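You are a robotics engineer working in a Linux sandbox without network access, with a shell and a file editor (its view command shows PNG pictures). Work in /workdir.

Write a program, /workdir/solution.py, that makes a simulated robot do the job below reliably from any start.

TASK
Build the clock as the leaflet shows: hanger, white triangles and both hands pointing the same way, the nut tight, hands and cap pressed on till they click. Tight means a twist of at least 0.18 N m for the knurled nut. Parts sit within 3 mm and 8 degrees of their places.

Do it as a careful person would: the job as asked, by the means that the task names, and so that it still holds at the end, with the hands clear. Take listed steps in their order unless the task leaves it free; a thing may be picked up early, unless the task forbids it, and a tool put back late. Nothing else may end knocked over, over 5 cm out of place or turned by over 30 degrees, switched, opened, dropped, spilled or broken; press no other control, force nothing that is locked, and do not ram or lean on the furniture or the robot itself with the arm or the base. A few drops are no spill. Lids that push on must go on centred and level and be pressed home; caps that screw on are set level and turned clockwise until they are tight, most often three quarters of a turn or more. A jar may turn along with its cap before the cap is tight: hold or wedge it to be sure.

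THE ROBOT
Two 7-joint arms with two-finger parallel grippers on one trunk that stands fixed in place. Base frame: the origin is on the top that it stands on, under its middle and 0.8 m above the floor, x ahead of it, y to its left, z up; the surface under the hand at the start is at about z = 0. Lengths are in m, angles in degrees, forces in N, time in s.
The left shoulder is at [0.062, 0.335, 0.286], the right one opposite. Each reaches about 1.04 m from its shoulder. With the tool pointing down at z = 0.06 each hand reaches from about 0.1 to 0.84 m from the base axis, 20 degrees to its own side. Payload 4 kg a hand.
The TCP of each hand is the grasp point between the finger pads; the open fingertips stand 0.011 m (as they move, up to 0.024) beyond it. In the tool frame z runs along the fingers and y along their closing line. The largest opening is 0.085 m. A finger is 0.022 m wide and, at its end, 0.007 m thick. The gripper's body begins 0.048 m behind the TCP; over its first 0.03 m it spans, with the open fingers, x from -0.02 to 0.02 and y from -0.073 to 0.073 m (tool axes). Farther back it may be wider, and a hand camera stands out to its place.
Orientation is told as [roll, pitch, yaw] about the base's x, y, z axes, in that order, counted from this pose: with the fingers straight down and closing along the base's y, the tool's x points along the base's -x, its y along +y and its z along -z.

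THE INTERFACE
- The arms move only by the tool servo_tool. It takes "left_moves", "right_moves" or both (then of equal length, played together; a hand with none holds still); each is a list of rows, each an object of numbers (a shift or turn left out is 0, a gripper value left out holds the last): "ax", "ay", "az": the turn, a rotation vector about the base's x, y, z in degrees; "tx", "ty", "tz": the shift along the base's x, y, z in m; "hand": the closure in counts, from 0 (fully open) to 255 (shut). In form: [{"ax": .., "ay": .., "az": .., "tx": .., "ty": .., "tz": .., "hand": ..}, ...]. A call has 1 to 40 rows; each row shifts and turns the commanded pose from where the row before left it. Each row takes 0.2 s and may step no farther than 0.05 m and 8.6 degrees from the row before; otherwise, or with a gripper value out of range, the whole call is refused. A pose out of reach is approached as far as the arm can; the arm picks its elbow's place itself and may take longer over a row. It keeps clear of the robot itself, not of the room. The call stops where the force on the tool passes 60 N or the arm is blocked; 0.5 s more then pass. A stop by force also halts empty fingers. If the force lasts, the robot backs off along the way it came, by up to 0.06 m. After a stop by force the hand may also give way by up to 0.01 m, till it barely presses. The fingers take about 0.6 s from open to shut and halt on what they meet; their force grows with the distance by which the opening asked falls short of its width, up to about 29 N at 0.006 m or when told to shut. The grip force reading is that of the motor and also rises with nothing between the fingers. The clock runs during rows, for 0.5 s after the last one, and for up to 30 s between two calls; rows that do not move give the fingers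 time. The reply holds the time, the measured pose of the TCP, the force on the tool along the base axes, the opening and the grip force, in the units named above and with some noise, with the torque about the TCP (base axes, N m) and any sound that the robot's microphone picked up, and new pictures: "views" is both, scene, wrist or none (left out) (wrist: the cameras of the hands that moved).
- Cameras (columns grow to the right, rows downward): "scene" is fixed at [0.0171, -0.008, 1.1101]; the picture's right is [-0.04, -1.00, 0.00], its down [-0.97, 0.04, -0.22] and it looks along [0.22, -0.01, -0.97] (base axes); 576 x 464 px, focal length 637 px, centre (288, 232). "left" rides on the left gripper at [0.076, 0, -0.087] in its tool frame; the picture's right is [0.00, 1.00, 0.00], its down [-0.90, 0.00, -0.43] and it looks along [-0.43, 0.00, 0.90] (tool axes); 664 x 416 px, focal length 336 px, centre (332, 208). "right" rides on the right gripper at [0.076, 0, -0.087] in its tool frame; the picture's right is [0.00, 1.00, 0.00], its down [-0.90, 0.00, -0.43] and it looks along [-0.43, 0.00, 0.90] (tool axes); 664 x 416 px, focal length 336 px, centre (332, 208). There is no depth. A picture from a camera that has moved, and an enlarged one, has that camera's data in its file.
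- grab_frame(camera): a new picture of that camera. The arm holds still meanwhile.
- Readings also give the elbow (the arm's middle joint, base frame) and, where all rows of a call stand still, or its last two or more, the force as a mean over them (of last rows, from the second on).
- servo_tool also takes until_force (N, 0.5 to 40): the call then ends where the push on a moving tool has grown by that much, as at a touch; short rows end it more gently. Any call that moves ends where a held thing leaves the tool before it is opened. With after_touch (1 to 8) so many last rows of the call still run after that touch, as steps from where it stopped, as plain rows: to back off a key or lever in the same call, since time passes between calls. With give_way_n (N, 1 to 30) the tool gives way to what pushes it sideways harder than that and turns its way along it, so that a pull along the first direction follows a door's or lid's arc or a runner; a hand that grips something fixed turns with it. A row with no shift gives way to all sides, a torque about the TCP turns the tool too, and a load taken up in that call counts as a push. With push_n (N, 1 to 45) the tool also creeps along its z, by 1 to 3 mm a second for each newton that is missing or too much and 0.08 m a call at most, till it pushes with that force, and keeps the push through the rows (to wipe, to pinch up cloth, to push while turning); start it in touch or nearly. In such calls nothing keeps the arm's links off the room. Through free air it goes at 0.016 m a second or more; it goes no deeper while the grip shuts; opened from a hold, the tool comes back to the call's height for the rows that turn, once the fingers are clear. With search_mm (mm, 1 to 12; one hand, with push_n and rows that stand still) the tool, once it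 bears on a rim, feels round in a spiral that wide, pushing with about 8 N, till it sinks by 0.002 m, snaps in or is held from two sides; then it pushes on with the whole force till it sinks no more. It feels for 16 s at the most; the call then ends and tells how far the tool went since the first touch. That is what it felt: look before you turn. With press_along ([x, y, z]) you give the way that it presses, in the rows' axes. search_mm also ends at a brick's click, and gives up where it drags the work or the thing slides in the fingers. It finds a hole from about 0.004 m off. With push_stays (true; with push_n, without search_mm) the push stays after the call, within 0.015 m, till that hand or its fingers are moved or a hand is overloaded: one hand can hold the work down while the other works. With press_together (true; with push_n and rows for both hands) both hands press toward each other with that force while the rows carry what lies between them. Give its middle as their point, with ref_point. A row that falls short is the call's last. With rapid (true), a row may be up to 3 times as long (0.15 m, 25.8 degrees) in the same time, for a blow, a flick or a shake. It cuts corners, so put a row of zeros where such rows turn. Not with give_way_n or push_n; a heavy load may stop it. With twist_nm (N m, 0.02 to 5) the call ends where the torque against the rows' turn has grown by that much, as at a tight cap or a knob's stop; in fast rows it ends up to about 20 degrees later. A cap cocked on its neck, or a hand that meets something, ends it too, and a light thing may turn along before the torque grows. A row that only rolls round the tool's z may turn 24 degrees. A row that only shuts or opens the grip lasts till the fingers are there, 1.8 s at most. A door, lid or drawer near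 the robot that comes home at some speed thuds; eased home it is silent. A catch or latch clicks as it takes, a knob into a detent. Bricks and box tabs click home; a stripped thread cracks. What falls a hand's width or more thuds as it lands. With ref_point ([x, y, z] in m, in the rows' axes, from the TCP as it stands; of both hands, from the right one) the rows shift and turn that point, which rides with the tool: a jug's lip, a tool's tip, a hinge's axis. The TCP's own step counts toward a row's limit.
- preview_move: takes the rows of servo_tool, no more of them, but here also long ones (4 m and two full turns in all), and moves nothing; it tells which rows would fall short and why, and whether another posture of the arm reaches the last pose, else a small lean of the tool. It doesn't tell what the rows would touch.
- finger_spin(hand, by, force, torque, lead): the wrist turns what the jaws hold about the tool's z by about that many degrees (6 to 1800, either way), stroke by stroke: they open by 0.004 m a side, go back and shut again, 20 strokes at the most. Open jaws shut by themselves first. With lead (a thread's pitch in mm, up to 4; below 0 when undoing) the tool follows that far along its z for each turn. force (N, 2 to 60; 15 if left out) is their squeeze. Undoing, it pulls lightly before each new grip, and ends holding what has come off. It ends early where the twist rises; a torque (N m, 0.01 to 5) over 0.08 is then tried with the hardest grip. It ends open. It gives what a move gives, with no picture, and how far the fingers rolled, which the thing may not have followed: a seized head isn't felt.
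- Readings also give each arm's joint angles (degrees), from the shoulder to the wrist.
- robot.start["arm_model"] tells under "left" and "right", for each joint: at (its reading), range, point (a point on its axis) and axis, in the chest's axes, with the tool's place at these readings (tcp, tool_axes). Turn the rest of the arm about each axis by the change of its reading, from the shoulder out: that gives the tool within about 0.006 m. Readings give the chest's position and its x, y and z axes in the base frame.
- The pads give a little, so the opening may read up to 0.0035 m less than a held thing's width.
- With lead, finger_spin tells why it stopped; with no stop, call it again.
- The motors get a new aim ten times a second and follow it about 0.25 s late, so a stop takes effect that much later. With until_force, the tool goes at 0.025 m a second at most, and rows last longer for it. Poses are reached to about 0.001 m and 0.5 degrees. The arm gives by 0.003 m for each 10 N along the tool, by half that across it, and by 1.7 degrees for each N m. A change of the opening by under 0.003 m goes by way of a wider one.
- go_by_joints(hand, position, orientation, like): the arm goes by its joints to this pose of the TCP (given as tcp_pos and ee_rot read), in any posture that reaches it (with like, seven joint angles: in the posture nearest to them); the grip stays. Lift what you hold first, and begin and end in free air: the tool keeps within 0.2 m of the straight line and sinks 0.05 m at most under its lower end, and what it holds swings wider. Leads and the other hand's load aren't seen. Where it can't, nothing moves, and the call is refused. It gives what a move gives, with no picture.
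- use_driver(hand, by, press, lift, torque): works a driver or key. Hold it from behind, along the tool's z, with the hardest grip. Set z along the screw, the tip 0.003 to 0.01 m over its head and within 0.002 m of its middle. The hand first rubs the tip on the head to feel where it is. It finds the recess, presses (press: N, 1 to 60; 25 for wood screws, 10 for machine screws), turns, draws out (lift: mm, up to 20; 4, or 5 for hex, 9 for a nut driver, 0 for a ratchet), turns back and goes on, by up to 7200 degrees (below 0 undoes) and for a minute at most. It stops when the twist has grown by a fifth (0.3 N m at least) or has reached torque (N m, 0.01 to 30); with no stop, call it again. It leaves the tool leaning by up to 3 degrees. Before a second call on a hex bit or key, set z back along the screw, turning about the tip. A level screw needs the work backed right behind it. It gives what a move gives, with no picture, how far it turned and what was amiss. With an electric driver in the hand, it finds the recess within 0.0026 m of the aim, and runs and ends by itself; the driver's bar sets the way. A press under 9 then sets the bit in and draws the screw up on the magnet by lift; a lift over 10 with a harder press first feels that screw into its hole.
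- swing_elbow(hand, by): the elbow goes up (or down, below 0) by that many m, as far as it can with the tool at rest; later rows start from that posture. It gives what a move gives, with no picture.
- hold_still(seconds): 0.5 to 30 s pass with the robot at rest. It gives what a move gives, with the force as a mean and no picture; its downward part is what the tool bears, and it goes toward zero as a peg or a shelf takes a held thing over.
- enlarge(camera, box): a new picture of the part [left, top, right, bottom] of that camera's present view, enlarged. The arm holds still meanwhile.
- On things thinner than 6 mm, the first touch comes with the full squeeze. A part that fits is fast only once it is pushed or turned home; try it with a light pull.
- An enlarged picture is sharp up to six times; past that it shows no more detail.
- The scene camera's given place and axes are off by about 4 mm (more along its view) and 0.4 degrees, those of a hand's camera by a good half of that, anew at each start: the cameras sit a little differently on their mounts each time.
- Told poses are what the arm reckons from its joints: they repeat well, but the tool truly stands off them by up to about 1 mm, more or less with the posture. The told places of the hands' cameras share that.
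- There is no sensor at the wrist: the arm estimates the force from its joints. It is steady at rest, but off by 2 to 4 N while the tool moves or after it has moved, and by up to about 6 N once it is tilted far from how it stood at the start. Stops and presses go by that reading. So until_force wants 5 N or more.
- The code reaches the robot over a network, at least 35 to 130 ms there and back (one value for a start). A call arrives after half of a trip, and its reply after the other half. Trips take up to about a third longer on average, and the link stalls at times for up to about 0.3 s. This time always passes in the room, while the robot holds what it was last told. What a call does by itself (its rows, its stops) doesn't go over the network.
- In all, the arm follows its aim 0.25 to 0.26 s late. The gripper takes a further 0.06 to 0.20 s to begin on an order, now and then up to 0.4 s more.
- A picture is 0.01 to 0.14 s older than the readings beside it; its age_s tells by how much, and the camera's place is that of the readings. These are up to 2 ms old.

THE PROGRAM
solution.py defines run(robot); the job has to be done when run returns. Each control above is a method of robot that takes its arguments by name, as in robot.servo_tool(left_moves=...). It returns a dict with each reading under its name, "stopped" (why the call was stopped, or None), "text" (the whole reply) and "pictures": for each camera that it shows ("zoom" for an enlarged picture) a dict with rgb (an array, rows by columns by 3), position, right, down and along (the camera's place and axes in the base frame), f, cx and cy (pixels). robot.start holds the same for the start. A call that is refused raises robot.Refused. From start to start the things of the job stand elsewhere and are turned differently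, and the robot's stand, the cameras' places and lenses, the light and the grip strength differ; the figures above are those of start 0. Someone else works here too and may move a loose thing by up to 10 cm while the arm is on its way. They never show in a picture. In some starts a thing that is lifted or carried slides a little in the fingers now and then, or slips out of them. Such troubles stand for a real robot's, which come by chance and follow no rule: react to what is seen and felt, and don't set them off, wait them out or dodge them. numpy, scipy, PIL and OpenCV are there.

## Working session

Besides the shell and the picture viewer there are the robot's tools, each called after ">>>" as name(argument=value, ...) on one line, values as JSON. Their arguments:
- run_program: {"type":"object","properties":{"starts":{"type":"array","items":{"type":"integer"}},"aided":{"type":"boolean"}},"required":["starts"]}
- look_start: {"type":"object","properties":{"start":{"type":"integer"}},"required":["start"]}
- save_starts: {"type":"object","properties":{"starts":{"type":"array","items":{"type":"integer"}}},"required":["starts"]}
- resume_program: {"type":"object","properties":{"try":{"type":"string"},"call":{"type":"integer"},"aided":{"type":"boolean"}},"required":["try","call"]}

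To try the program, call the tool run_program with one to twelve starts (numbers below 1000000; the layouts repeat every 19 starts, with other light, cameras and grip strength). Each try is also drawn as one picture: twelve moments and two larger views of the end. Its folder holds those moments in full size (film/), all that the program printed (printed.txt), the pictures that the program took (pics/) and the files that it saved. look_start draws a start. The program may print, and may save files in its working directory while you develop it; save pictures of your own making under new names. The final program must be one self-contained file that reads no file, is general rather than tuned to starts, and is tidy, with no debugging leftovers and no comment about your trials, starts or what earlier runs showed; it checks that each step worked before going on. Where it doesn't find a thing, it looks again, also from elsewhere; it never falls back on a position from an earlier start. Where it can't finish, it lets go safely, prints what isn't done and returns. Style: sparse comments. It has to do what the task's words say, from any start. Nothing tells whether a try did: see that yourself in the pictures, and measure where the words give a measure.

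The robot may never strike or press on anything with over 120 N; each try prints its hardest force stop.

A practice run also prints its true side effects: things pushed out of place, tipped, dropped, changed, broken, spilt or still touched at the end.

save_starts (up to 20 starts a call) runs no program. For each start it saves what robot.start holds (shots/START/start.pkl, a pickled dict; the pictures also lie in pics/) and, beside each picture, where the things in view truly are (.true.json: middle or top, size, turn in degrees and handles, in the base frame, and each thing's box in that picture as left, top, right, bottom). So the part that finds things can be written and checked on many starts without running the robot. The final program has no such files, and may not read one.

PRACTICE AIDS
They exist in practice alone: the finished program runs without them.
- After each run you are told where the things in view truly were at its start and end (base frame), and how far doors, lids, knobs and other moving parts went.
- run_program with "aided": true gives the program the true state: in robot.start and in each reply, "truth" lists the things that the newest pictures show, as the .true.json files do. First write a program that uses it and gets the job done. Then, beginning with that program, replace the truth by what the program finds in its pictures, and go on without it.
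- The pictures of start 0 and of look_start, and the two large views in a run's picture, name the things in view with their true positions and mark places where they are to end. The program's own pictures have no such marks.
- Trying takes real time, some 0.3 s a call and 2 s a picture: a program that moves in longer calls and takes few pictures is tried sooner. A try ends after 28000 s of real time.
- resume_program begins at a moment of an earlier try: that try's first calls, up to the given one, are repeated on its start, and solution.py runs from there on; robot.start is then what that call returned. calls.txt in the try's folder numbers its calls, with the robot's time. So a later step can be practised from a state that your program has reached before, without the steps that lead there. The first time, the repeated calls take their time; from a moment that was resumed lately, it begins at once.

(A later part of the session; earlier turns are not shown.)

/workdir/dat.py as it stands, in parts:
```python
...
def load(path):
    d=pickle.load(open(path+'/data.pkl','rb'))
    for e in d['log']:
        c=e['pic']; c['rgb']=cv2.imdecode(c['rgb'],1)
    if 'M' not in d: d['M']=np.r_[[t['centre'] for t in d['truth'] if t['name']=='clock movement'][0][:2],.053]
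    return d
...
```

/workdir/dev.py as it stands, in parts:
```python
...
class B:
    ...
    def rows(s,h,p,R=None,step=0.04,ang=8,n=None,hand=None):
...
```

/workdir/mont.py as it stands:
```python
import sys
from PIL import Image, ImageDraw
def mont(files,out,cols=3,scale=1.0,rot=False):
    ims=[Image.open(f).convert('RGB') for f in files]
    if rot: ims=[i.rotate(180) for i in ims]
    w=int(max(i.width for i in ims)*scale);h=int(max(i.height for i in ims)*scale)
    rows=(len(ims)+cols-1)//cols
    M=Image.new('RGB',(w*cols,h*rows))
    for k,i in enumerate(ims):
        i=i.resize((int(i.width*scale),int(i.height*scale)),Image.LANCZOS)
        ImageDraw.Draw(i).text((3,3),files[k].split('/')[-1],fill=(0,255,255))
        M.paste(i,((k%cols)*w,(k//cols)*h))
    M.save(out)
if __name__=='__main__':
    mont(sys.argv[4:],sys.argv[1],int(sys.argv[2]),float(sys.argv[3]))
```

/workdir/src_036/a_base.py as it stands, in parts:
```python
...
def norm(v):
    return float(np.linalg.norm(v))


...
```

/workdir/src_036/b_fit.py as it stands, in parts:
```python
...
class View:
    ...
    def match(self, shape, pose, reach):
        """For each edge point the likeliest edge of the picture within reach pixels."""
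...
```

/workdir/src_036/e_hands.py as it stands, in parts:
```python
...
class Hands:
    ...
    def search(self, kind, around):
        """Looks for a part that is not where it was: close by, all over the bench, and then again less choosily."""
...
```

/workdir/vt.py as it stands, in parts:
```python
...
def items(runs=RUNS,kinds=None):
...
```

```bash
cd /workdir && cat src/b_kit.py | sed -n 1,184p
```

```text
# ---------------------------------------------------------------- the kit

BOARD_TOP, BLOCK_TOP, MOVEMENT_TOP, FACE_BOTTOM, FACE_TOP = .009, .017, .053, .059, .065
BUSH_TOP, HOUR_SHAFT_TOP, SHAFT_TOP = .0773, .089, .103


@dataclass(eq=False)
class Kind:
    """A sort of part. Its origin is the bottom of its axis, and a blade or strap runs along its x."""
    name: str
    shape: Shape
    colours: tuple
    area: tuple  # of its patch of colour, mm2
    width: float
    height: float
    grip: tuple  # the heights between which the pads can take it
    tips: float  # the height that the fingertips go down to
    length: float = 0.0
    two_sided: bool = False
    squeeze: float = .007
    bore: Shape = None

    middle = property(lambda self: self.height / 2 * Z)
    thin = property(lambda self: self.height < .005)
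    size = property(lambda self: max(self.width / 2, self.height / 2, self.length))

    def plainest(self, pose):
        """Of the poses that look the same, the one that is turned least."""
        if self.two_sided and pose.tilt > 90:
            pose = pose @ Pose(self.height * Z, turn(X, 180))
        return pose if self.length else Pose(pose.p, align(Z, pose.axis))

    @cached_property
    def points(self):
        turned = [np.c_[oval(r, r, n=12), np.full(12, z)] for r, z in self.shape.profile]
        flat = self.shape.lines[::4, :3]
        return np.concatenate([*turned, flat, flat * (1, 1, 0)])


def clock_hand(bore, root, knee, wide, tip):
    blade = plate([(0, -root), (knee, -wide), (tip, 0), (knee, wide), (0, root)], 0, 2)
    return Shape([(7.35, 0), (7.5, 9.5), (7.2, 10)], bore, [blade], rims=[(7.35, 0), (7.35, 10)])


HANGER = Kind('hanger', Shape(outlines=[outline([(-11.7, -11.8), (57.7, -11.8), (57.7, 11.8), (-11.7, 11.8)], 2),
                                        outline(oval(4.75, 4.75), 2), outline(oval(5.3, 5.3, (46, 0)), 2)]),
              ('grey',), (700, 2300), .024, .002, (0, .002), -.002, .058, True, bore=Shape([(11.7, 0), (11.7, 2)], 4.75, rims=[]))
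EYE, ENDS = Shape(outlines=[outline(oval(5, 5), 2)]), (Pose(0 * X), Pose(.046 * X, turn(Z, 180)))
RUBBER = Kind('rubber washer', Shape([(16.85, 0), (16.85, 4)], 4.6),
              ('red',), (350, 1400), .034, .004, (0, .004), -.0005, 0, True, .0045,
              Shape([(16.85, 0), (16.85, 4)], 4.6, rims=[]))
STEEL = Kind('steel washer', Shape([(10.7, 0), (10.7, 2)], rims=[(10.7, 2), (4.8, 2)]),
             ('grey',), (130, 600), .022, .002, (0, .002), -.003, 0, True, .004)
NUT = Kind('knurled nut', Shape([(12.55, 0), (12.7, 9)], 4.45),
           ('gold', 'white'), (60, 1000), .025, .009, (0, .009), .0015, two_sided=True)
STUD = Kind('stud', Shape([(1.5, 0), (2.5, 2), (2.5, 6), (7, 6), (7, 14.6), (5.6, 16)]),
            ('grey', 'white'), (70, 420), .014, .016, (.006, .0146), .0075)
HOUR = Kind('hour hand', clock_hand(3.1, 2.05, 26.8, 5.9, 38),
            ('orange',), (70, 800), .015, .01, (0, .01), .003, .038)
MINUTE = Kind('minute hand', clock_hand(2, 2.8, 42, 4, 60),
              ('grey', 'white'), (110, 900), .015, .01, (0, .01), .003, .06)
CAP = Kind('cap', Shape([(6.5, 0), (6.5, 8), (5.2, 9.6), (3, 10.6), (0, 11)], rims=[(6.5, 0), (2, 0), (6.5, 5.1), (6.5, 8)]),
           ('gold',), (35, 330), .013, .011, (0, .008), .0015)
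LOOSE = {NUT: 1, STUD: 4, HOUR: 1, MINUTE: 1, CAP: 1}

SHAFT = [(4, 0), (4, 24.3), (2.8, 24.3), (2.8, 34.9), (2.1, 36), (1.6, 36), (1.6, 48.9), (.9, 50)]
MOVEMENT = Shape(SHAFT, outlines=[outline([(11.2, y - 5.05), (25.2, y), (11.2, y + 5.05)], .2) for y in (-19.6, 19.6)])
STUD_HOLES = [vec(.058, 0, 0), vec(0, -.088, 0), vec(-.058, 0, 0), vec(0, .088, 0)]
HOLE = Shape(outlines=[outline(oval(2.8, 2.8, n=20), 6)])
FACE = Shape(outlines=[skyline(oval(72, 105, n=96), 1, 4, 5), outline([(30, -8.2), (48.5, 0), (30, 8.2)], 6.2)]
             + [outline(oval(2.8, 2.8, hole[:2] * 1000, 12), 6) for hole in STUD_HOLES])


def face_patch(hole):
    """The stud hole and the nearest stretch of the face's rim, with the hole as origin."""
    rim = skyline(oval(72, 105, -1000 * hole[:2], 320), 1, 4)
    return Shape(outlines=[rim[np.linalg.norm(rim[:, :2], axis=1) < .028], HOLE.lines, HOLE.lines])


def shaft_above(level, hub=False):
    """What still shows of the shaft when parts are stacked on it up to a height."""
    cut = (level - MOVEMENT_TOP) * 1000
    rest = [(r, z) for r, z in SHAFT if z > cut]
    return Shape([(rest[0][0], cut)] + rest, outlines=[outline(oval(7.35, 7.35), cut)] * hub, rims=rest)


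def painted(view, kind):
    return np.any([view.colours[c] for c in kind.colours], 0)


def blobs(view, colours, area, extent, level, alone=0.0):
    """Places of the patches of a colour whose area (mm2) and extent (m) lie within bounds.
    alone: the share of a patch's surroundings that must be bare wood."""
    found = []
    for colour in colours:
        mask = (view.colours[colour] & (view.hidden == 0)).astype(np.uint8)
        mask = cv2.morphologyEx(mask, cv2.MORPH_OPEN, np.ones((2, 2), np.uint8))
        _, _, stats, centres = cv2.connectedComponentsWithStats(mask)
        for (_, _, w, h, count), centre in zip(stats[1:], centres[1:]):
            p = view.on_level(centre, level)
            scale = view.scale(p)
            if area[0] < count * (1000 / scale) ** 2 < area[1] and extent[0] < max(w, h) / scale < extent[1]:
                ring = oval(.6 * w + .012 * scale, .6 * h + .012 * scale, centre)
                ring = ring[view.shows(ring)].astype(int)
                bare = view.colours['table'][ring[:, 1], ring[:, 0]].sum() / max(len(ring), 1)
                if bare >= alone:
                    found.append((-bare, len(found), p))
    return [p for *_, p in sorted(found)]


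def leanings(kind):
    tilts = range(0, 61 if kind in (HANGER, STEEL) else 91 if kind.two_sided else 181, 15)
    rings = {tilt: max(1, round(20 * math.sin(math.radians(tilt)))) for tilt in tilts}
    return [turn(turn(Z, 360 * i / n) @ Y, tilt) for tilt, n in rings.items() for i in range(n)]


FREE, FROM_AFAR = (8, 8, 8, 20, 20, 10), (2.5, 2, 1.3, .9, .6, .4, .25, .25)


def unlike(things, degrees, pose=lambda thing: thing):
    """Leaves out each thing whose axis points nearly the same way as that of one before it."""
    kept = []
    for thing in things:
        if all(angle(pose(thing).axis, pose(other).axis) > degrees for other in kept):
            kept.append(thing)
    return kept


def shaft_end(view, pose):
    """Of the hanger's two holes the smaller one goes over the shaft."""
    ends = [pose @ end for end in ENDS]
    holes = [view.match(EYE, end, .0008 * view.scale(end.p)) for end in ends]
    if not all(holes):
        return pose
    inward = [np.average(m.offsets, weights=m.strength + 1e-6) / view.scale(end.p) for m, end in zip(holes, ends)]
    return ends[np.argmax(inward)]


def identify(view, kind, middle, radius, last=None):
    """The likely poses, the best first, of a part whose middle or hub lies within radius of a place.
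    last: how it lay before."""
    shape, own = kind.shape, painted(view, kind) & (view.hidden == 0)
    cover = COVER * (own - 1.0 * (view.colours['table'] & (view.hidden == 0))).astype(np.float32)

    def best(shape, poses, n, radius=radius, grain=.0005):
        return [pose for _, pose in sweep(view, shape, poses, radius, grain, cover)[:n]]

    poses = [Pose(middle - R @ kind.middle, R) for R in leanings(kind)]
    if kind is HANGER:
        flat = best(shape, [Pose(middle, turn(Z, a)) for a in range(0, 360, 6)], 2, grain=.001)
        sloping = best(shape, [Pose(middle, turn(Z, a) @ turn(axis, slope)) for a in range(0, 360, 8)
                               for axis in (X, -X, Y, -Y) for slope in (20, 45)], 4, grain=.001)
        starts = [shaft_end(view, refine([view], shape, pose @ end, FREE, FROM_AFAR).pose)
                  for pose in flat + sloping for end in ENDS]
    else:
        starts = best(shape.body(), poses[:1], 1)
        starts += unlike(best(shape.body(), poses[1:], 200), 25)[:5 if kind.length else 24 if kind is CAP else 8]
        if kind.length:
            hubs = starts[:1] + [refine([view], shape.body(), pose, FREE).pose for pose in starts[1:]]
            hubs += [hub @ Pose(kind.height * Z, turn(X, 180)) for hub in hubs]
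            spun = [[hub @ Pose(0 * Z, turn(Z, a)) for a in range(0, 360, 6)] for hub in hubs]
            starts = [pose for poses in spun for pose in best(shape, poses, 1, .002, .0009)]
    if last:
        starts += best(shape, [last], 1, .004)
    reaches = FROM_AFAR if kind.length else FROM_AFAR[2:]
    found = []
    for pose in starts:
        fit = refine([view], shape, pose, FREE, reaches)
        inside = (view.silhouette(shape, fit.pose, own.shape) > 0) & (view.hidden == 0)
        if own[inside].sum() > .35 * inside.sum():
            fit.gain += cover[inside].sum() * (1000 / view.scale(fit.pose.p)) ** 2
            fit.gain *= 1 + (.25 if kind is STEEL else .08) * (not fit.pose.leans)
            found.append(Fit(kind.plainest(fit.pose), fit.support, fit.gain))
    return unlike(sorted(found, key=lambda fit: -fit.gain), 15, lambda fit: fit.pose)


def triangulate(view, earlier, shape, fit):
    """Fits a part to this picture and an earlier one, which settles how far off it is and which way it leans."""
    ray = unit(fit.pose.p - view.camera.p)
    poses = [Pose(fit.pose.p + by * ray, fit.pose.R) for by in np.arange(-.02, .021, .002)]
    fits = [refine([view, earlier], shape, start, FREE, FROM_AFAR[1:])
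            for _, start in sweep(earlier, shape, poses, .001)[:3]]
    return max(fits, key=lambda f: f.gain, default=Fit(fit.pose))
```

```bash
cd /workdir && cat > t_stir.py <<'E'
import glob,re
for f in sorted(glob.glob('runs/036_*/log.txt')):
    L=open(f).read().split('\n')
    for i,l in enumerate(L):
        if l.startswith('   stir') and 'hand stud' in L[i-1]+L[i-2]:
            h=[x for x in L[i-3:i] if 'hand stud' in x][-1]; hole=[x for x in L[i-4:i] if ' hole ' in x]
            seat=next(x for x in L[i:] if 'seated' in x or x.startswith('   stir') and x is not l)
            print(f[9:17],re.search(r'now (\[.*?\])',h).group(1),l[8:].replace('gap','').replace('corner','c'),'|',hole and hole[-1][8:14]+hole[-1][-32:],'|',re.sub(r'yaw.*tilt','',seat[14:])[:50])
E
python t_stir.py
```

```text
start145 [-3.9 -0.6 31.8] from [ 0.26 -0.3 ] to -4.7 F [-1.   2.   2.4]  0.0136 c 7.9 True | right   ] s0.84 [0.16 0.05 0.  ] s0.73 | off [0.7 0.3 0.1]  0.0 [0.85 0.25 0.29 0.12 0.15]
start145 [-0.2 -0.5 31.2] from [ 0.13 -0.24] to -3.9 F [-0.1  2.   2.4]  0.0136 c 7.2 True | right   ] s0.80 [0.09 0.1  0.  ] s0.60 | off [-0.3  0.7  0.1]  0.0 [0.88 0.61 0.21 0.29 0.1
start145 [ 0.3  0.1 31.9] from [ 0.52 -0.15] to -4.8 F [-0.1  3.  -0.4]  0.0136 c 8.0 True | left [ s0.78 [-0.1   0.07  0.  ] s0.55 | off [ 0.7 -0.1  0. ]  0.0 [0.93 0.7  0.31 0.31 0.1
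start145 [ 1.5  0.  30.9] from [ 0.4  -0.05] to -4.2 F [-0.2 -0.5  1. ]  0.014 c 7.0 True | left [ s0.81 [-0.09 -0.01  0.  ] s0.56 | off [-0.4  0.1  0. ]  0.0 [0.91 0.31 0.23 0.11 0.1
start146 [ 0.4  0.6 31.9] from [0.43 0.49] to -4.4 F [-0.2  1.5  0.5]  0.014 c 8.0 True | right  s0.81 [ 0.17 -0.08  0.  ] s0.67 | off [-0.1 -0.1  0.1]  0.0 [0.93 0.28 0.31 0.2  0.1
start146 [ 0.5  0.6 31.7] from [ 0.06 -0.32] to -4.1 F [2.6 1.1 1. ]  0.014 c 7.8 True | right  s0.85 [-0.03 -0.12  0.  ] s0.60 | off [ 0.3 -0.8  0. ]  0.0 [0.89 0.64 0.33 0.27 0.1
start146 [ 3.3  0.5 32.9] from [ 0.54 -0.03] to -4.8 F [ 0.   0.9 -0.3]  0.0136 c 9.0 True | right  s0.80 [-0.01 -0.    0.  ] s0.66 | off [ 0.  -1.2  0.2]  0.1 [0.86 0.71 0.24 0.3  0.1
start146 [ 0.   0.4 31.7] from [0.13 0.1 ] to -4.4 F [0.9 3.  0.7]  0.014 c 7.8 True | right  s0.84 [-0.31  0.02  0.  ] s0.74 | off [ 0.9 -0.   0. ]  0.0 [0.91 0.21 0.31 0.18 0.1
start147 [-2.4 -0.  31.4] from [ 0.75 -0.49] to -4.4 F [ 0.5  0.  -2.2]  0.0139 c 7.5 True | right   ] s0.79 [0.14 0.04 0.  ] s0.57 | off [0.7 0.4 0. ]  0.0 [0.9  0.24 0.28 0.16 0.26]
start147 [ 0.2  0.  31.2] from [0.16 0.33] to -4.7 F [-0.4 -0.9 -1.7]  0.0139 c 7.3 True | right  s0.78 [ 0.13 -0.22  0.  ] s0.64 | off [-0.1 -0.  -0. ]  0.0 [0.9  0.23 0.27 0.19 0.2
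start147 [-0.8 -0.1 30.6] from [-0.17  0.06] to -5.2 F [-0.5 -0.7 -0.3]  0.0139 c 6.7 True | right  s0.58 [-0.09 -0.11  0.  ] s0.64 | off [-0.   1.4 -0. ]  0.1 [0.92 0.27 0.05 0.17 0.1
start147 [ 4.3 -0.2 31.9] from [ 0.13 -0.12] to -3.5 F [-0.3 -0.3 -0.3]  0.0136 c 8.0 True | right  s0.85 [-0.02  0.07  0.  ] s0.64 | off [-0.9  0.2  0. ]  0.0 [0.79 0.2  0.31 0.14 0.2
start148 [-0.7 -0.2 31.3] from [-0.2   0.22] to -4.7 F [ 1.1  1.1 -0.4]  0.0141 c 7.4 True | left [  ] s0.85 [0.14 0.04 0.  ] s0.63 | off [ 1.1 -0.7  0.1]  0.0 [0.85 0.23 0.27 0.13 0.2
start148 [-0.4  0.1 31.7] from [-0.05 -0.03] to -4.2 F [ 0.1 -0.2 -2.5]  0.0134 c 7.8 True | left [ s0.85 [-0.06  0.12  0.  ] s0.67 | off [ 0.4 -0.2  0.1]  0.0 [0.88 0.19 0.24 0.14 0.2
start148 [-0.7 -0.  30.8] from [0.3  0.07] to -4.7 F [ 0.   0.3 -2.9]  0.0141 c 6.9 True | left [ s0.72 [-0.04 -0.04  0.  ] s0.68 | off [-0.3 -1.   0.2]  0.1 [0.85 0.7  0.17 0.3  0.2
start148 [ 0.5  0.  31.6] from [0.46 0.01] to -4.6 F [ 3.3 -1.1  0.2]  0.0141 c 7.7 True | left [ s0.80 [-0.12  0.16  0.  ] s0.65 | off [ 0.5 -0.8  0.1]  0.0 [0.92 0.74 0.28 0.29 0.2
start149 [ 0.2  0.  34. ] from [ 0.29 -0.63] to -4.2 F [ 0.4 -0.5  0.3]  0.0137 c 10.1 True | left [  ] s0.86 [0.12 0.03 0.  ] s0.64 | off [-0.  -0.5  0. ]  0.0 [0.89 0.64 0.22 0.22 0.2
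start149 [ 2.5 -0.  30.8] from [ 0.09 -0.06] to -4.6 F [0.7 0.9 0.5]  0.0141 c 6.9 True | left [ s0.87 [-0.05  0.08  0.  ] s0.69 | off [-0.6 -0.3  0. ]  0.0 [0.91 0.68 0.29 0.24 0.1
start149 [ 0.4 -0.  31.6] from [0.52 0.25] to -4.5 F [-0.4  0.   0.3]  0.0137 c 7.7 True | left [ s0.81 [ 0.03 -0.05  0.  ] s0.65 | off [ 0.2  0.1 -0. ]  0.0 [0.84 0.28 0.32 0.09 0.1
start149 [-0.7  0.1 31.1] from [ 0.19 -0.34] to -4.4 F [1.1 1.1 0.2]  0.0137 c 7.2 True | left [ s0.79 [-0.05  0.11  0.  ] s0.58 | off [-0.3 -0.1  0. ]  0.0 [0.87 0.66 0.33 0.18 0.2
start150 [-0.3  0.2 31.3] from [ 0.03 -0.23] to -4.7 F [ 0.7 -0.2  0.6]  0.0136 c 7.3 True | left [  ] s0.80 [0.1  0.04 0.  ] s0.62 | off [ 0.2 -0.2 -0. ]  0.0 [0.87 0.24 0.29 0.15 0.1
start150 [-0.6  0.4 31. ] from [ 0.05 -0.02] to -4.6 F [-0.1  1.9  1.7]  0.0141 c 7.0 True | left [ s0.80 [ 0.01 -0.04  0.  ] s0.51 | off [0.9 0.5 0.1]  0.0 [0.9  0.21 0.31 0.13 0.17]
start150 [-0.3  0.3 31.9] from [-0.34 -0.21] to -5.0 F [1.6 1.4 0.3]  0.0141 c 7.9 True | left [ s0.76 [-0.16  0.09  0.  ] s0.69 | off [0.3 0.2 0. ]  0.0 [0.93 0.34 0.26 0.18 0.16]
start150 [ 0.   0.2 34.3] from [-0.77  0.29] to -4.1 F [1.9 0.3 4. ]  0.0136 c 10.3 True | left [ s0.84 [-0.1   0.13  0.  ] s0.73 | off [-0.7  0.8  0. ]  0.0 [0.93 0.7  0.33 0.2  0.1
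start151 [-0.4 -0.2 30.7] from [-0.76  0.13] to -3.8 F [ 3.   1.6 -0.3]  0.014 c 6.8 True | right   ] s0.83 [0.14 0.04 0.  ] s0.61 | off [-0.5 -0.9  0.1]  0.0 [0.88 0.51 0.27 0.2  0.2
start151 [-0.2 -0.  32.2] from [-0.07 -0.38] to -4.1 F [-0.2  0.2 -2.2]  0.0136 c 8.3 True | left [ s0.81 [ 0.   -0.07  0.  ] s0.53 | off [-0.5 -0.2  0. ]  0.0 [0.93 0.23 0.28 0.13 0.1
start151 [-0.4 -0.3 31.8] from [ 0.09 -0.26] to -4.7 F [-0.8 -0.1 -1.1]  0.014 c 7.9 True | left [  ] s0.78 [0.01 0.03 0.  ] s0.66 | off [-0.9  0.5  0. ]  0.0 [0.92 0.26 0.34 0.23 0.1
start151 [-0.5  0.2 31.5] from [ 0.2  -0.16] to -4.8 F [0.5 0.7 0.6]  0.014 c 7.6 True | right  s0.86 [-0.03  0.05  0.  ] s0.67 | off [-1.  -0.7  0. ]  0.0 [0.92 0.24 0.31 0.2  0.1
start152 [ 0.1 -0.  31.5] from [ 0.61 -0.01] to -3.6 F [0.6 0.8 0.4]  0.0137 c 7.6 True | left [  ] s0.80 [0.12 0.02 0.  ] s0.56 | off [-0.1  0.7  0.1]  0.0 [0.89 0.68 0.25 0.29 0.2
start152 [ 0.3 -0.1 30.4] from [ 0.56 -0.25] to -4.4 F [1.6 1.5 0.1]  0.014 c 6.5 True | left [  ] s0.80 [0.21 0.05 0.  ] s0.59 | off [-0.5 -0.4  0.1]  0.0 [0.84 0.24 0.25 0.13 0.1
start152 [ 0.4 -0.1 31.4] from [-0.14 -0.34] to -5.1 F [1.  0.5 0.3]  0.014 c 7.5 True | left [ s0.69 [-0.07 -0.03  0.  ] s0.59 | off [ 0.2 -0.  -0. ]  0.0 [0.78 0.23 0.25 0.13 0.0
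start152 [-4.5  0.3 32.7] from [0.62 0.24] to -2.7 F [-1.3  3.2  2.8]  0.0137 c 8.8 True | right  s0.81 [-0.3   0.02  0.  ] s0.67 | off [ 0.3 -0.9  8. ]  0.0 [0.18 0.26 0.28 0.08 0.0
start152 [-6.9  0.1 31.4] from [ 0.07 -0.4 ] to -4.5 F [-2.2 -0.4  2.2]  0.0137 c 7.5 True | right  s0.84 [-0.21  0.1   0.  ] s0.62 | off [ 1.3 -0.2  0. ]  0.1 [0.87 0.16 0.24 0.09 0.1
start153 [ 0.2  0.1 31.1] from [-0.14  0.32] to -4.2 F [ 0.8 -0.6 -0.3]  0.014 c 7.2 True | right   ] s0.83 [0.15 0.04 0.  ] s0.66 | off [-0.8 -0.1  0. ]  0.0 [0.87 0.66 0.24 0.25 0.1
start153 [-0.4 -0.1 31. ] from [ 0.04 -0.25] to -4.6 F [-0.5 -0.4 -2. ]  0.0137 c 7.1 True | left [ s0.83 [ 0.01 -0.08  0.  ] s0.63 | off [ 0.2 -0.5  0.1]  0.0 [0.88 0.73 0.32 0.24 0.0
start153 [ 0.  0. 31.] from [0.19 0.16] to -3.7 F [-0.5  0.1 -1. ]  0.014 c 7.1 True | left [ s0.78 [-0.07 -0.03  0.  ] s0.71 | off [0.2 0.5 0.1]  0.0 [0.88 0.52 0.3  0.15 0.13]
start153 [-7.2  0.3 30.8] from [-0.24 -0.19] to -3.0 F [0.6 1.  2.3]  0.014 c 7.0 True | right  s0.88 [-0.02 -0.01  0.  ] s0.71 | off [-0.3  0.7  0. ]  0.0 [0.24 0.18 0.24 0.21 0.1
start153 [-5.2 -0.1 31.7] from [ 0.3  -0.45] to -5.0 F [-0.7 -1.5 -1.7]  0.014 c 7.8 True | left [ s0.87 [-0.    0.02  0.  ] s0.75 | off [ 0.3 -0.4  0. ]  0.0 [0.92 0.7  0.26 0.18 0.1
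start154 [-0.7  0.3 31.7] from [-0.49  0.59] to -4.5 F [0.5 0.7 1.5]  0.0136 c 7.8 True | right   ] s0.85 [0.1  0.05 0.  ] s0.64 | off [-0.3 -0.6  0. ]  0.0 [0.9  0.68 0.26 0.11 0.2
start154 [-0.7 -0.1 32. ] from [-0.13 -0.62] to -4.1 F [-0.5 -0.5 -1.5]  0.0136 c 8.1 True | left [ s0.78 [ 0.04 -0.19  0.  ] s0.65 | off [ 0.2 -0.1  0. ]  0.0 [0.94 0.25 0.27 0.12 0.2
start154 [-0.4 -0.1 34.6] from [-0.39  0.64] to -4.6 F [ 0.5 -0.2 -1.1]  0.014 c 10.7 True | left [ s0.76 [-0.04 -0.02  0.  ] s0.63 | off [-0.3  1.   0. ]  0.0 [0.9  0.18 0.13 0.2  0.1
start154 [ 0.9 -0.1 30.8] from [-0.02 -0.19] to -2.2 F [-1.8 -1.2 -0.5]  0.014 c 5.2 True | left [ s0.81 [-0.02  0.15  0.  ] s0.78 | off [-0.3 -0.   0.1]  0.0 [0.87 0.23 0.27 0.17 0.2
start155 [ 0.7  0.3 31.5] from [-0.2  -0.12] to -4.6 F [ 3.7 -0.4  2.7]  0.0137 c 7.6 True | right   ] s0.82 [0.16 0.05 0.  ] s0.75 | off [-1.3 -0.8  0.2]  0.1 [0.86 0.76 0.26 0.24 0.1
start155 [ 0.4  0.  30.7] from [ 0.38 -0.14] to -3.9 F [ 0.3 -0.3  0.7]  0.0139 c 6.8 True | right  s0.83 [-0.1   0.07  0.  ] s0.62 | off [-1.  -0.9  0.1]  0.0 [0.95 0.69 0.2  0.1  0.0
start155 [-0.5  0.4 31.4] from [-0.23  0.03] to -3.9 F [ 2.8 -0.8  0.8]  0.0139 c 7.5 True | right  s0.50 [-0.01 -0.01  0.  ] s0.64 | off [-0.8 -0.8  0.1]  0.0 [0.91 0.75 0.21 0.27 0.2
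start155 [-0.5 -0.1 31.7] from [0.07 0.22] to -4.9 F [-1.3 -0.1  0.9]  0.0137 c 7.8 True | left [  ] s0.85 [0.05 0.   0.  ] s0.68 | off [-0.2 -0.5  0.1]  0.0 [0.91 0.72 0.24 0.27 0.1
start156 [ 5.9 -0.2 31.5] from [-0.09  0.18] to -3.9 F [0.5 1.6 1. ]  0.0136 c 7.5 True | right  s0.83 [ 0.16 -0.03 -0.  ] s0.82 | off [-0.6 -0.   0. ]  0.0 [0.84 0.55 0.27 0.17 0.0
start156 [ 3.7 -0.5 31.4] from [-0.28  0.52] to -4.0 F [ 0.7 -0.2  0.8]  0.014 c 7.4 True | right   ] s0.76 [0.03 0.05 0.  ] s0.46 | off [ 0.8 -0.3  0. ]  0.0 [0.89 0.24 0.3  0.11 0.1
start156 [-7.   0.  31.5] from [-0.41  0.15] to -3.2 F [0.  0.3 2.8]  0.0136 c 7.6 True | right  s0.82 [-0.06 -0.04  0.  ] s0.63 | off [ 0.2 -0.2  0. ]  0.0 [0.93 0.67 0.18 0.06 0.0
start156 [-4.3 -0.2 32. ] from [0.17 0.14] to -4.4 F [0.4 0.4 1. ]  0.0136 c 8.1 True | right  s0.87 [-0.02 -0.04  0.  ] s0.65 | off [-0.9  0.4  0.1]  0.0 [0.93 0.21 0.24 0.27 0.0
```

```bash
cd /workdir && python - <<'E'
import re,glob,os
for s,pat in ((152,'to -2.7 F [-1.3'),(153,'to -3.0 F [0.6')):
    L=open(f'runs/036_start{s}/log.txt').read().split('\n'); n=0
    for l in L:
        if re.match(r'   (hand|spot|shaft|hole|nut) |  (seated|face) ',l): n+=1
        if pat in l: print(s,n,[os.path.basename(f) for k in range(n-3,n+3) for f in glob.glob(f'runs/036_start{s}/dbg/{k:03d}*.jpg')])
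E
```

```text
152 91 ['088_hand.jpg', '089_hand.jpg', '090_hole.jpg', '091_hand.jpg', '092_seated.jpg', '093_seated.jpg']
153 83 ['080_hand.jpg', '081_hand.jpg', '082_hole.jpg', '083_hand.jpg', '084_seated.jpg', '085_seated.jpg']
```

```bash
cd /workdir && python mont.py v/m.png 3 0.75 runs/036_start152/dbg/{090_hole,091_hand,092_seated}.jpg runs/036_start153/dbg/{082_hole,083_hand,084_seated}.jpg
```

```text
(no output)
```

View /workdir/v/m.png

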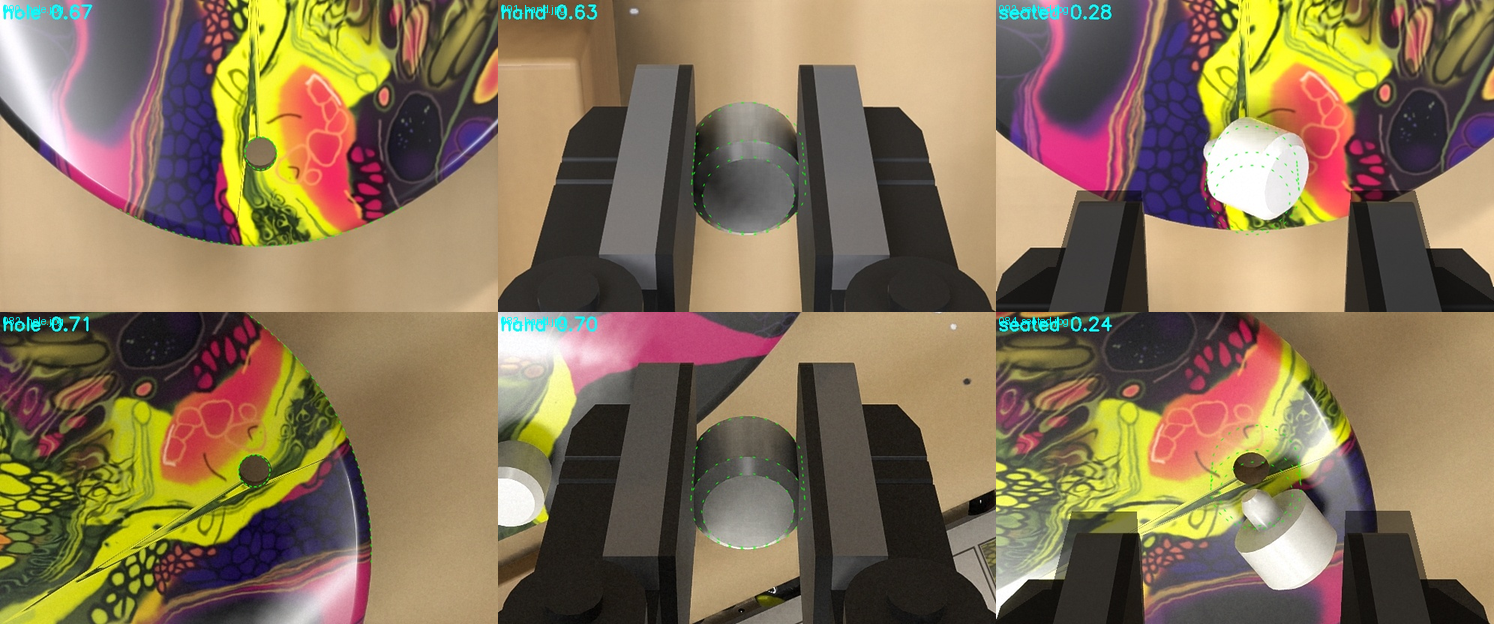

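```bash
cd /workdir && cat > t_up.py <<'E'
import glob,re,numpy as np
num=lambda s:[float(x) for x in re.findall(r'-?\d+\.?\d*',s)]
up=[];rows=[]
for f in sorted(glob.glob('runs/03[3-6]_*/log.txt')):
    L=open(f).read().split('\n'); slant=None
    for i,l in enumerate(L):
        m=re.match(r'  set down stud (\[.*?\]) tilt (\d+) short (\S+)',l)
        if m and int(m[2])<20:
            p=np.array(num(m[1]))
            for x in L[i+1:]:
                k=re.match(r'   spot stud (\[.*?\]) s(\S+) t(\d+)',x)
                if k and np.linalg.norm(np.array(num(k[1]))[:2]-p[:2])<.03: up.append((int(m[2]),m[3],int(k[3]),slant)); break
        m=re.match(r'  grasp stud (\w+) .*direct (\w+) slant (\d+)',l)
        if m: slant=int(m[3]); direct=m[2]=='True'; arm=m[1]
        if l.startswith('   gripped') and L[i+1].startswith('   hand stud') and direct:
            h=re.search(r'was (\[.*?\]) now (\[.*?\]) steady z(\S+) s\S+ free z(\S+) s\S+ turn ([\d.]+)',L[i+1]); was,now=num(h[1]),num(h[2])
            rest=L[i+2:]; j=next((k for k,x in enumerate(rest) if x.startswith(('  seated','  set down','  grasp'))),None)
            ok=None
            if j is not None and rest[j].startswith('  seated'): ok=float(re.findall(r'\[(\d\.\d+)',rest[j])[-1])>.5
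            rows.append((slant,arm,was[0],now[0]-was[0],float(h[4])-was[2],ok,f[5:17]))
print(up)
for name,sel in (('upright',lambda r:r[0]<20),('slanted',lambda r:r[0]>=20)):
    R=[r for r in rows if sel(r)]; a=np.array([r[3:5] for r in R]); print(name,len(R),a.mean(0),a.std(0),'ok',sum(r[5] is True for r in R),'miss',sum(r[5] is False for r in R))
for r in rows:
    if r[0]>=20 or r[5] is False: print([round(x,1) if isinstance(x,float) else x for x in r])
E
python t_up.py
```

```text
[(8, '-0.0008', 29, 15), (0, '0.0018', 0, 45), (0, '-0.0002', 0, 0), (0, '0.0016', 0, 0), (0, '-0.0001', 0, 15), (7, '0.0020', 0, 45), (0, '0.0010', 0, 0), (0, '0.0009', 0, 9), (0, '0.0008', 0, 0), (0, '-0.0000', 0, 10), (0, '-0.0001', 0, 0), (0, '0.0002', 0, 10), (0, '0.0010', 0, 0), (0, '0.0010', 0, 0), (0, '0.0008', 0, 9), (0, '0.0001', 0, 0), (1, '-0.0002', 0, 30), (0, '-0.0004', 0, 3), (1, '-0.0003', 0, 0), (0, '0.0011', 0, 0), (0, '0.0015', 0, 45), (0, '0.0010', 0, 0), (0, '-0.0001', 0, 0), (0, '0.0001', 0, 45), (0, '-0.0002', 0, 0), (0, '-0.0002', 0, 0), (0, '0.0012', 0, 0), (0, '-0.0001', 0, 0), (0, '0.0009', 0, 0), (0, '-0.0004', 0, 0), (0, '-0.0004', 90, 5)]
upright 126 [-0.0015873   0.31349206] [0.56540253 0.73466904] ok 96 miss 0
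slanted 18 [-0.38333333 -0.44444444] [0.85974803 1.10665774] ok 15 miss 3
[47, 'right', -6.4, -1.1, -0.8, True, '033_start114']
[38, 'left', 4.7, -0.3, 1.6, True, '033_start116']
[47, 'left', -5.8, 1.2, -0.5, True, '033_start118']
[37, 'right', 1.2, 0.2, -0.2, False, '035_start133']
[38, 'left', -4.4, 0.2, -0.7, True, '035_start134']
[39, 'right', -3.9, -1.1, -0.9, True, '035_start134']
[36, 'right', -4.5, 0.4, -2.5, True, '035_start134']
[47, 'right', -5.6, -0.3, -0.3, True, '035_start137']
[47, 'right', 2.9, 0.4, -1.5, True, '036_start146']
[47, 'right', 3.9, 0.3, 0.1, True, '036_start147']
[44, 'right', -3.0, -1.6, -0.9, False, '036_start152']
[51, 'right', -6.1, -0.9, -0.2, True, '036_start152']
[47, 'right', -5.4, -1.5, -0.9, False, '036_start153']
[46, 'left', -6.4, 1.1, -0.9, True, '036_start153']
[46, 'right', 6.2, -0.4, 1.6, True, '036_start156']
[46, 'right', 5.5, -1.5, 1.8, True, '036_start156']
[46, 'right', -6.3, -0.7, -1.3, True, '036_start156']
[47, 'right', -3.9, -1.3, -1.5, True, '036_start156']
```

```bash
cd /workdir && python - <<'E'
import glob,json,re
c={}
for f in glob.glob('/workdir/shots/**/*.true.json',recursive=True):
    t=json.load(open(f)); t=t if isinstance(t,list) else t.get('things',t)
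    s=int(re.search(r'shots/(\d+)',f)[1])%19
    for x in t:
        if x.get('name')=='poured clock face':
            m=x.get('middle') or x.get('top'); c[s]=(round(m[0]-.065,3),round(m[1]-.2,3))
print(sorted(c.items()))
E
cat src/b_fit.py
```

```text
# ---------------------------------------------------------------- shapes, and finding them in pictures

@dataclass
class Pose:
    p: np.ndarray
    R: np.ndarray = field(default_factory=lambda: np.eye(3))

    axis = property(lambda self: self.R[:, 2])
    tilt = property(lambda self: angle(self.axis, Z))
    leans = property(lambda self: 10 < self.tilt < 170)
    yaw = property(lambda self: heading(self.R[:, 0]))

    def __call__(self, points):
        return points @ self.R.T + self.p

    def __matmul__(self, other):
        return Pose(self(other.p), self.R @ other.R)

    def local(self, points):
        return (points - self.p) @ self.R

    def inverse(self):
        return Pose(-self.p @ self.R, self.R.T)

    def upright(self):
        return Pose(self.p, align(self.axis, Z) @ self.R)


def oval(a, b, centre=(0, 0), n=28):
    t = np.linspace(0, 2 * np.pi, n, endpoint=False)
    return np.c_[a * np.cos(t), b * np.sin(t)] + centre


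def outline(corners, z, facing=None, step=1.5):
    """Edge samples along a counter-clockwise polygon (mm), as rows of place, span and two face normals."""
    corners = np.c_[corners, np.full(len(corners), z)]
    rows = []
    for a, b in zip(corners, np.roll(corners, -1, 0)):
        n = max(1, round(norm(b - a) / step))
        side = np.cross(unit(b - a), Z)
        faces = (Z, Z) if facing is None else (facing * Z, side)
        rows += [np.r_[(a + (b - a) * (i + .5) / n) / 1000, (b - a) / n / 1000, *faces] for i in range(n)]
    return np.array(rows)


def plate(corners, bottom, top, step=1.5):
    return np.r_[outline(corners, top, 1, step), outline(corners, bottom, -1, step)]


def skyline(corners, bottom, top, step=1.5):
    """The outer edge of a slab: its lower edge on the side that faces the eye, its upper edge on the other."""
    near, far = outline(corners, bottom, -1, step), outline(corners, top, 1, step)
    far[:, 6:9] = far[:, 9:] = -far[:, 9:]
    return np.r_[near, far]


class Shape:
    """A turned body, given as (radius, height) in mm from the bottom up, with a bore and flat outlines."""

    def __init__(self, profile=(), bore=0.0, outlines=(), rims=None):
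        self.profile, self.bore = np.array(profile, float).reshape(-1, 2) / 1000, bore / 1000
        self.lines = np.concatenate([np.zeros((0, 12)), *outlines])
        rings = [np.c_[oval(r, r, n=20), np.full(20, z)] for r, z in self.profile]
        self.pieces = [np.r_[a, b] for a, b in zip(rings, rings[1:]) if b[0, 2] > a[0, 2]]
        self.pieces += [self.lines[:, :3]] * bool(outlines)
        rims = list(profile if rims is None else rims)
        rims += [(bore, profile[0][1]), (bore, profile[-1][1])] if bore else []
        self.rims = np.concatenate([np.zeros((0, 12))] + [
            outline(oval(r, r, n=max(14, round(4 * r))) / math.cos(math.pi / max(14, round(4 * r))), z, step=9)
            for r, z in rims if r > 0])

    def body(self):
        alone = copy.copy(self)
        alone.lines, alone.pieces = self.lines[:0], self.pieces[:len(self.pieces) - bool(len(self.lines))]
        return alone

    def edges(self, eye):
        """Places and spans of the edges that an eye at this place, in the shape's own axes, can see."""
        to_eye = eye - self.lines[:, :3]
        facing = np.maximum(np.sum(to_eye * self.lines[:, 6:9], 1), np.sum(to_eye * self.lines[:, 9:], 1)) > 0
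        rows = [self.lines[facing, :6], self.rims[:, :6]]
        if not len(self.profile):
            return rows[0][:, :3], rows[0][:, 3:]
        far = max(norm(eye[:2]), 1e-6)
        for (r0, z0), (r1, z1) in zip(self.profile, self.profile[1:]):
            cosine = (r0 + (eye[2] - z0) * (r1 - r0) / max(z1 - z0, 1e-9)) / far
            if z1 > z0 and abs(cosine) < 1:
                n = max(1, round((z1 - z0) / .0015))
                for a in math.atan2(eye[1], eye[0]) + vec(1, -1) * math.acos(cosine):
                    low, high = (vec(r * math.cos(a), r * math.sin(a), z) for r, z in ((r0, z0), (r1, z1)))
                    span = (high - low) / n
                    rows.append(np.c_[low + np.outer(np.arange(n) + .5, span), np.tile(span, (n, 1))])
        rows = np.concatenate(rows)
        ways = eye - rows[:, :3]
        ways /= np.linalg.norm(ways, axis=1, keepdims=True)
        steps = rows[:, None, :3] + ways[:, None] * MARCH[:, None]
        r, (radii, heights) = np.hypot(steps[..., 0], steps[..., 1]), self.profile.T
        outer = np.minimum(np.interp(steps[..., 2] - 6e-5, heights, radii, 0, 0),
                           np.interp(steps[..., 2] + 6e-5, heights, radii, 0, 0))
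        seen = ~((r < outer - 6e-5) & (r > self.bore + 6e-5)).any(1)
        return rows[seen, :3], rows[seen, 3:]


MARCH = np.geomspace(.0003, .05, 26)


class View:
    """A picture and its camera; mount is how the camera sits off its told place, in its own axes."""

    def __init__(self, picture, mount, ground=None):
        self.rgb, self.ground = picture['rgb'], ground
        self.f, self.centre = picture['f'], vec(picture['cx'], picture['cy']) - .5
        self.told = Pose(np.array(picture['position']), np.array([picture[k] for k in ('right', 'down', 'along')]).T)
        self.hidden = np.zeros(self.rgb.shape[:2], np.uint8)
        self.set_mount(mount)

    def set_mount(self, mount):
        self.camera = self.told @ Pose(mount[:3], turn(mount[3:]))

    def project(self, points):
        local = self.camera.local(points)
        return self.centre + self.f * local[..., :2] / np.maximum(local[..., 2:], 1e-3)

    def on_level(self, pixels, z):
        flat = (pixels - self.centre) / self.f
        rays = np.concatenate([flat, np.ones_like(flat[..., :1])], -1) @ self.camera.R.T
        return self.camera.p + rays * (z - self.camera.p[2]) / np.minimum(rays[..., 2:], -.05)

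    def scale(self, p):
        """Pixels to the metre at a place."""
        return self.f / max(self.camera.local(p)[2], .01)

    def shows(self, pixels, margin=3):
        h, w = self.hidden.shape
        u, v = np.clip(pixels, 0, (w - 1, h - 1)).astype(int).T
        return (u >= margin) & (u < w - margin) & (v >= margin) & (v < h - margin) & (self.hidden[v, u] == 0)

    def share(self, points):
        return self.shows(self.project(points)).mean()

    def hide(self, points):
        cv2.fillConvexPoly(self.hidden, cv2.convexHull(np.clip(self.project(points), -9999, 9999).astype(np.int32)), 1)

    def hide_behind(self, solids, level):
        """Leaves out the pixels where one of the solids stands before whatever lies at a height."""
        h, w = self.hidden.shape
        pixels = np.stack(np.meshgrid(np.arange(1, w + 1, 3), np.arange(1, h + 1, 3)), -1)
        behind = screened(solids, self.camera.p, self.on_level(pixels.reshape(-1, 2), level))
        self.hidden |= np.kron(behind.reshape(pixels.shape[:2]), np.ones((3, 3), np.uint8))[:h, :w]

    @cached_property
    def tones(self):
        """Colours on a scale where an edge in shadow counts nearly as much as one in light."""
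        return cv2.GaussianBlur(np.log(self.rgb.astype(np.float32) + 40), (0, 0), 1.0)

    @cached_property
    def tint(self):
        """How much redder and bluer than green each pixel is."""
        logs = np.log(cv2.GaussianBlur(self.rgb.astype(np.float32), (0, 0), .8) + 12)
        return logs[..., ::2] - logs[..., 1:2]

    @cached_property
    def table_tint(self):
        some = self.tint[:260:4, ::4].reshape(-1, 2)
        warmth = some[:, 0] - some[:, 1]
        return np.median(some[warmth > np.percentile(warmth, 70) - .15], 0)

    @cached_property
    def colours(self):
        red, blue = np.moveaxis(self.tint - (self.table_tint if self.ground is None else self.ground), -1, 0)
        light = self.rgb[..., 1] / np.median(self.rgb[:260:4, ::4, 1])
        grey = (blue - red > .22) & (blue < .5) & (red < .02) & (red > -.3)
        return {'white': grey & (light > 1.05), 'grey': grey & (light > .5),
                'gold': (blue < -.16) & (red < .22) & (red > -.2) & (red + .35 * blue < 0),
                'orange': (red > .17) & (blue < .02) & (red - blue > .28),
                'red': (red > .4) & (blue > -.1) & (blue < .35), 'dark': grey,
                'table': (np.abs(red) < .11) & (np.abs(blue + .02) < .14) & (light > .3)}

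    def sample(self, image, pixels):
        pixels = pixels.astype(np.float32)
        return cv2.remap(image, pixels[..., 0], pixels[..., 1], cv2.INTER_LINEAR, borderMode=cv2.BORDER_REPLICATE)

    def trace(self, shape, pose):
        """The shape's edges in this picture: its points, their pixels, directions and lengths in mm."""
        points, spans = shape.edges(pose.local(self.camera.p))
        pixels = self.project(pose(points))
        ways = self.project(pose(points + spans)) - pixels
        lengths = np.maximum(np.linalg.norm(ways, axis=1), 1e-6)
        return points, pixels, ways / lengths[:, None], 1000 * lengths / self.scale(pose.p)

    def silhouette(self, shape, pose, size, shrink=1.0, corner=0):
        mask = np.zeros(size, np.uint8)
        for piece in shape.pieces:
            pixels = np.clip((self.project(pose(piece)) + .5) * shrink - .5 - corner, -9999, 9999)
            cv2.fillConvexPoly(mask, cv2.convexHull(np.round(8 * pixels).astype(np.int32)), 1, shift=3)
        return mask

    def match(self, shape, pose, reach):
        """For each edge point the likeliest edge of the picture within reach pixels."""
        points, pixels, ways, lengths = self.trace(shape, pose)
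        keep = self.shows(pixels)
        if keep.sum() < 8:
            return None
        points, pixels, ways, lengths = points[keep], pixels[keep], ways[keep], lengths[keep]
        normals = ways[:, ::-1] * (1, -1)
        offsets = np.arange(-math.ceil(reach) - 2, math.ceil(reach) + 3)
        across = pixels[:, None] + normals[:, None] * offsets[:, None]
        strips = [self.sample(self.tones, across + ways[:, None] * k) for k in (-2, 0, 2)]
        mean = sum(strips) / 3
        slope = np.linalg.norm(mean[:, 2:] - mean[:, :-2], axis=2) / 2
        sideways = np.linalg.norm(strips[2] - strips[0], axis=2)[:, 1:-1] / 4
        before, here, after = slope[:, :-2], slope[:, 1:-1], slope[:, 2:]
        clear = np.maximum(here - 1.5 * sideways[:, 1:-1], 0) * (here >= np.maximum(before, after))
        at = offsets[2:-2] + np.clip((before - after) / np.minimum(2 * (before + after - 2 * here), -1e-9), -.5, .5)
        best = np.arange(len(points)), np.argmax(np.sqrt(clear) * np.exp(-(at / reach) ** 2), 1)
        strength = clear[best] ** 2 / (clear[best] ** 2 + FAINT_EDGE ** 2)
        return Match(points, normals, pixels + normals * at[best][:, None], at[best], strength, lengths)

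    def directions(self, shrink):
        """A shrunken picture of edge strength times (cos, sin) of twice the edge's angle."""
        small = cv2.resize(self.tones, None, fx=shrink, fy=shrink, interpolation=cv2.INTER_AREA)
        gx, gy = (cv2.Sobel(small, -1, dx, 1 - dx) / 8 for dx in (1, 0))
        doubled = np.dstack([(gx * gx - gy * gy).sum(2), (2 * gx * gy).sum(2)])
        doubled /= (gx * gx + gy * gy).sum(2)[..., None] + (2 * FAINT_EDGE) ** 2
        doubled[cv2.resize(self.hidden, small.shape[1::-1], interpolation=cv2.INTER_NEAREST) > 0] = 0
        return cv2.GaussianBlur(doubled, (0, 0), .8)


FAINT_EDGE, COVER = .008, .15
Match = namedtuple('Match', 'points normals targets offsets strength lengths')


@dataclass
class Fit:
    pose: Pose
    support: float = 0.0
    gain: float = -1e3


def sweep(view, shape, poses, radius, grain=.0005, cover=None):
    """Slides each pose over the picture, by up to radius; returns (score, pose) at the best shift of each.
    cover: for each pixel, what a square mm is worth if the shape covers it."""
    shrink = min(1.0, 1 / (grain * view.scale(poses[0].p)))
    cells_per_mm = view.scale(poses[0].p) * shrink / 1000
    field_ = view.directions(shrink)
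    if cover is not None:
        cover = cv2.resize(cover, field_.shape[1::-1], interpolation=cv2.INTER_AREA)
        near = cv2.dilate(np.clip(cover / COVER, 0, 1), np.ones((7, 7), np.uint8))
        field_ = np.dstack([field_ * (.3 + .7 * near[..., None]), cover / cells_per_mm ** 2]).astype(np.float32)
    n = math.ceil(1000 * radius * cells_per_mm)
    pad = n + 300
    field_ = cv2.copyMakeBorder(field_, pad, pad, pad, pad, cv2.BORDER_CONSTANT)
    found = []
    for pose in poses:
        _, pixels, ways, lengths = view.trace(shape, pose)
        cells = np.round((pixels + .5) * shrink - .5).astype(int) + pad
        keep = np.all((cells >= n) & (cells < np.array(field_.shape[1::-1]) - n), 1)
        if not keep.any():
            continue
        cells, (wx, wy), lengths = cells[keep], ways[keep].T, lengths[keep]
        low, high = cells.min(0), cells.max(0) + 1
        stencil = np.zeros((*(high - low)[::-1], field_.shape[2]), np.float32)
        np.add.at(stencil[..., :2], tuple((cells - low).T[::-1]),
                  np.c_[wy * wy - wx * wx, -2 * wx * wy] * lengths[:, None])
        if cover is not None:
            stencil[..., 2] = view.silhouette(shape, pose, stencil.shape[:2], shrink, low - pad)
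        scores = cv2.matchTemplate(field_[low[1] - n:high[1] + n, low[0] - n:high[0] + n], stencil, cv2.TM_CCORR)
        _, score, _, at = cv2.minMaxLoc(scores)
        shift = (np.array(at) - n) / shrink
        moved = view.on_level(view.project(pose.p) + shift, pose.p[2]) if radius else pose.p
        found.append((score - .25 * lengths.sum(), Pose(moved, pose.R)))
    return sorted(found, key=lambda f: -f[0])


def refine(views, shape, pose, leeway, reaches=(1.5, 1.0, .6, .4, .25, .25), frame=np.eye(3)):
    """Pulls the shape onto the pictures' edges. leeway: how free it is along (mm) and about (degrees) frame's axes."""
    spread = np.maximum(leeway, 1e-4) * np.repeat([.001, math.pi / 180], 3)
    basis = np.kron(np.eye(2), frame) * spread
    total = np.zeros(6)
    for reach in reaches:
        rows, errors, weights = [], [], []
        for view in views:
            pixels = max(2.0, reach * view.scale(pose.p) / 1000)
            m = view.match(shape, pose, pixels)
            if m is None:
                continue
            local = view.camera.local(pose(m.points))
            pull = np.c_[m.normals, -np.sum(m.normals * local[:, :2], 1) / local[:, 2]] * view.f / local[:, 2:]
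            pull = pull @ view.camera.R.T
            rows.append(np.c_[pull, np.cross(pose(m.points) - pose.p, pull)] @ basis / pixels)
            errors.append(m.offsets / pixels)
            weights.append(m.strength * m.lengths)
        if not rows:
            return Fit(pose)
        J, e, w = map(np.concatenate, (rows, errors, weights))
        step = np.zeros(6)
        for _ in range(4):
            weighted = J.T * (w / (1 + (2.5 * (e - J @ step)) ** 2) ** 2)
            step = np.linalg.solve(weighted @ J + np.eye(6), weighted @ e - total)
        total += step
        move = basis @ step
        pose = Pose(pose.p + move[:3], turn(np.degrees(move[3:])) @ pose.R)
    return rate(views, shape, pose)


def rate(views, shape, pose):
    """support: the share of the shape's edges that the pictures bear out.
    gain: the length of picture edge that the shape accounts for, less something for its edges that aren't there."""
    borne = length = gain = 0.0
    for view in views:
        pixels = max(1.5, .00025 * view.scale(pose.p))
        m = view.match(shape, pose, pixels)
        if m is not None:
            shares = m.strength * np.exp(-(m.offsets / pixels) ** 4)
            apart = (m.targets[:, None] - m.targets) * 1000 / view.scale(pose.p)
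            across = np.sum(apart * m.normals[:, None], 2)
            overlap = np.exp(-np.sum(apart ** 2, 2) / 4 - (across / .3) ** 2) @ m.lengths / 3.5
            gain += np.sum((shares - .4) * m.lengths / np.maximum(overlap, 1))
            borne += shares @ m.lengths
            length += m.lengths.sum()
    return Fit(pose, borne / length, gain) if length else Fit(pose)


def calibrate(views, shape, poses):
    """The camera's mount, and the upright shape's pose, that make the views agree. poses: its fit in each view."""
    matches = [view.match(shape, pose, 2.5) for view, pose in zip(views, poses)]
    start = Pose(at_height(np.mean([pose.p for pose in poses], 0), MOVEMENT_TOP), poses[0].upright().R)
    units = vec(.002, .002, .007, .2, .2, .2)

    def placed(x):
        return Pose(start.p + vec(x[6], x[7], 0) / 100, turn(Z, 5 * x[8]) @ start.R)

    def errors(x):
        found = [x]
        for view, m, sag in zip(views, matches, x[9:].reshape(-1, 3)):
            view.set_mount(x[:6] * units)
            across = np.sum((view.project(placed(x)(m.points) + sag * .0001) - m.targets) * m.normals, 1)
            found.append(across * m.strength * .5 / (1 + m.offsets ** 2))
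        return np.concatenate(found)

    x = least_squares(errors, np.zeros(9 + 3 * len(views)), method='lm').x
    errors(x)
    return x[:6] * units, placed(x)
Traceback (most recent call last):
  File "<stdin>", line 8, in <module>
TypeError: 'NoneType' object is not subscriptable
```

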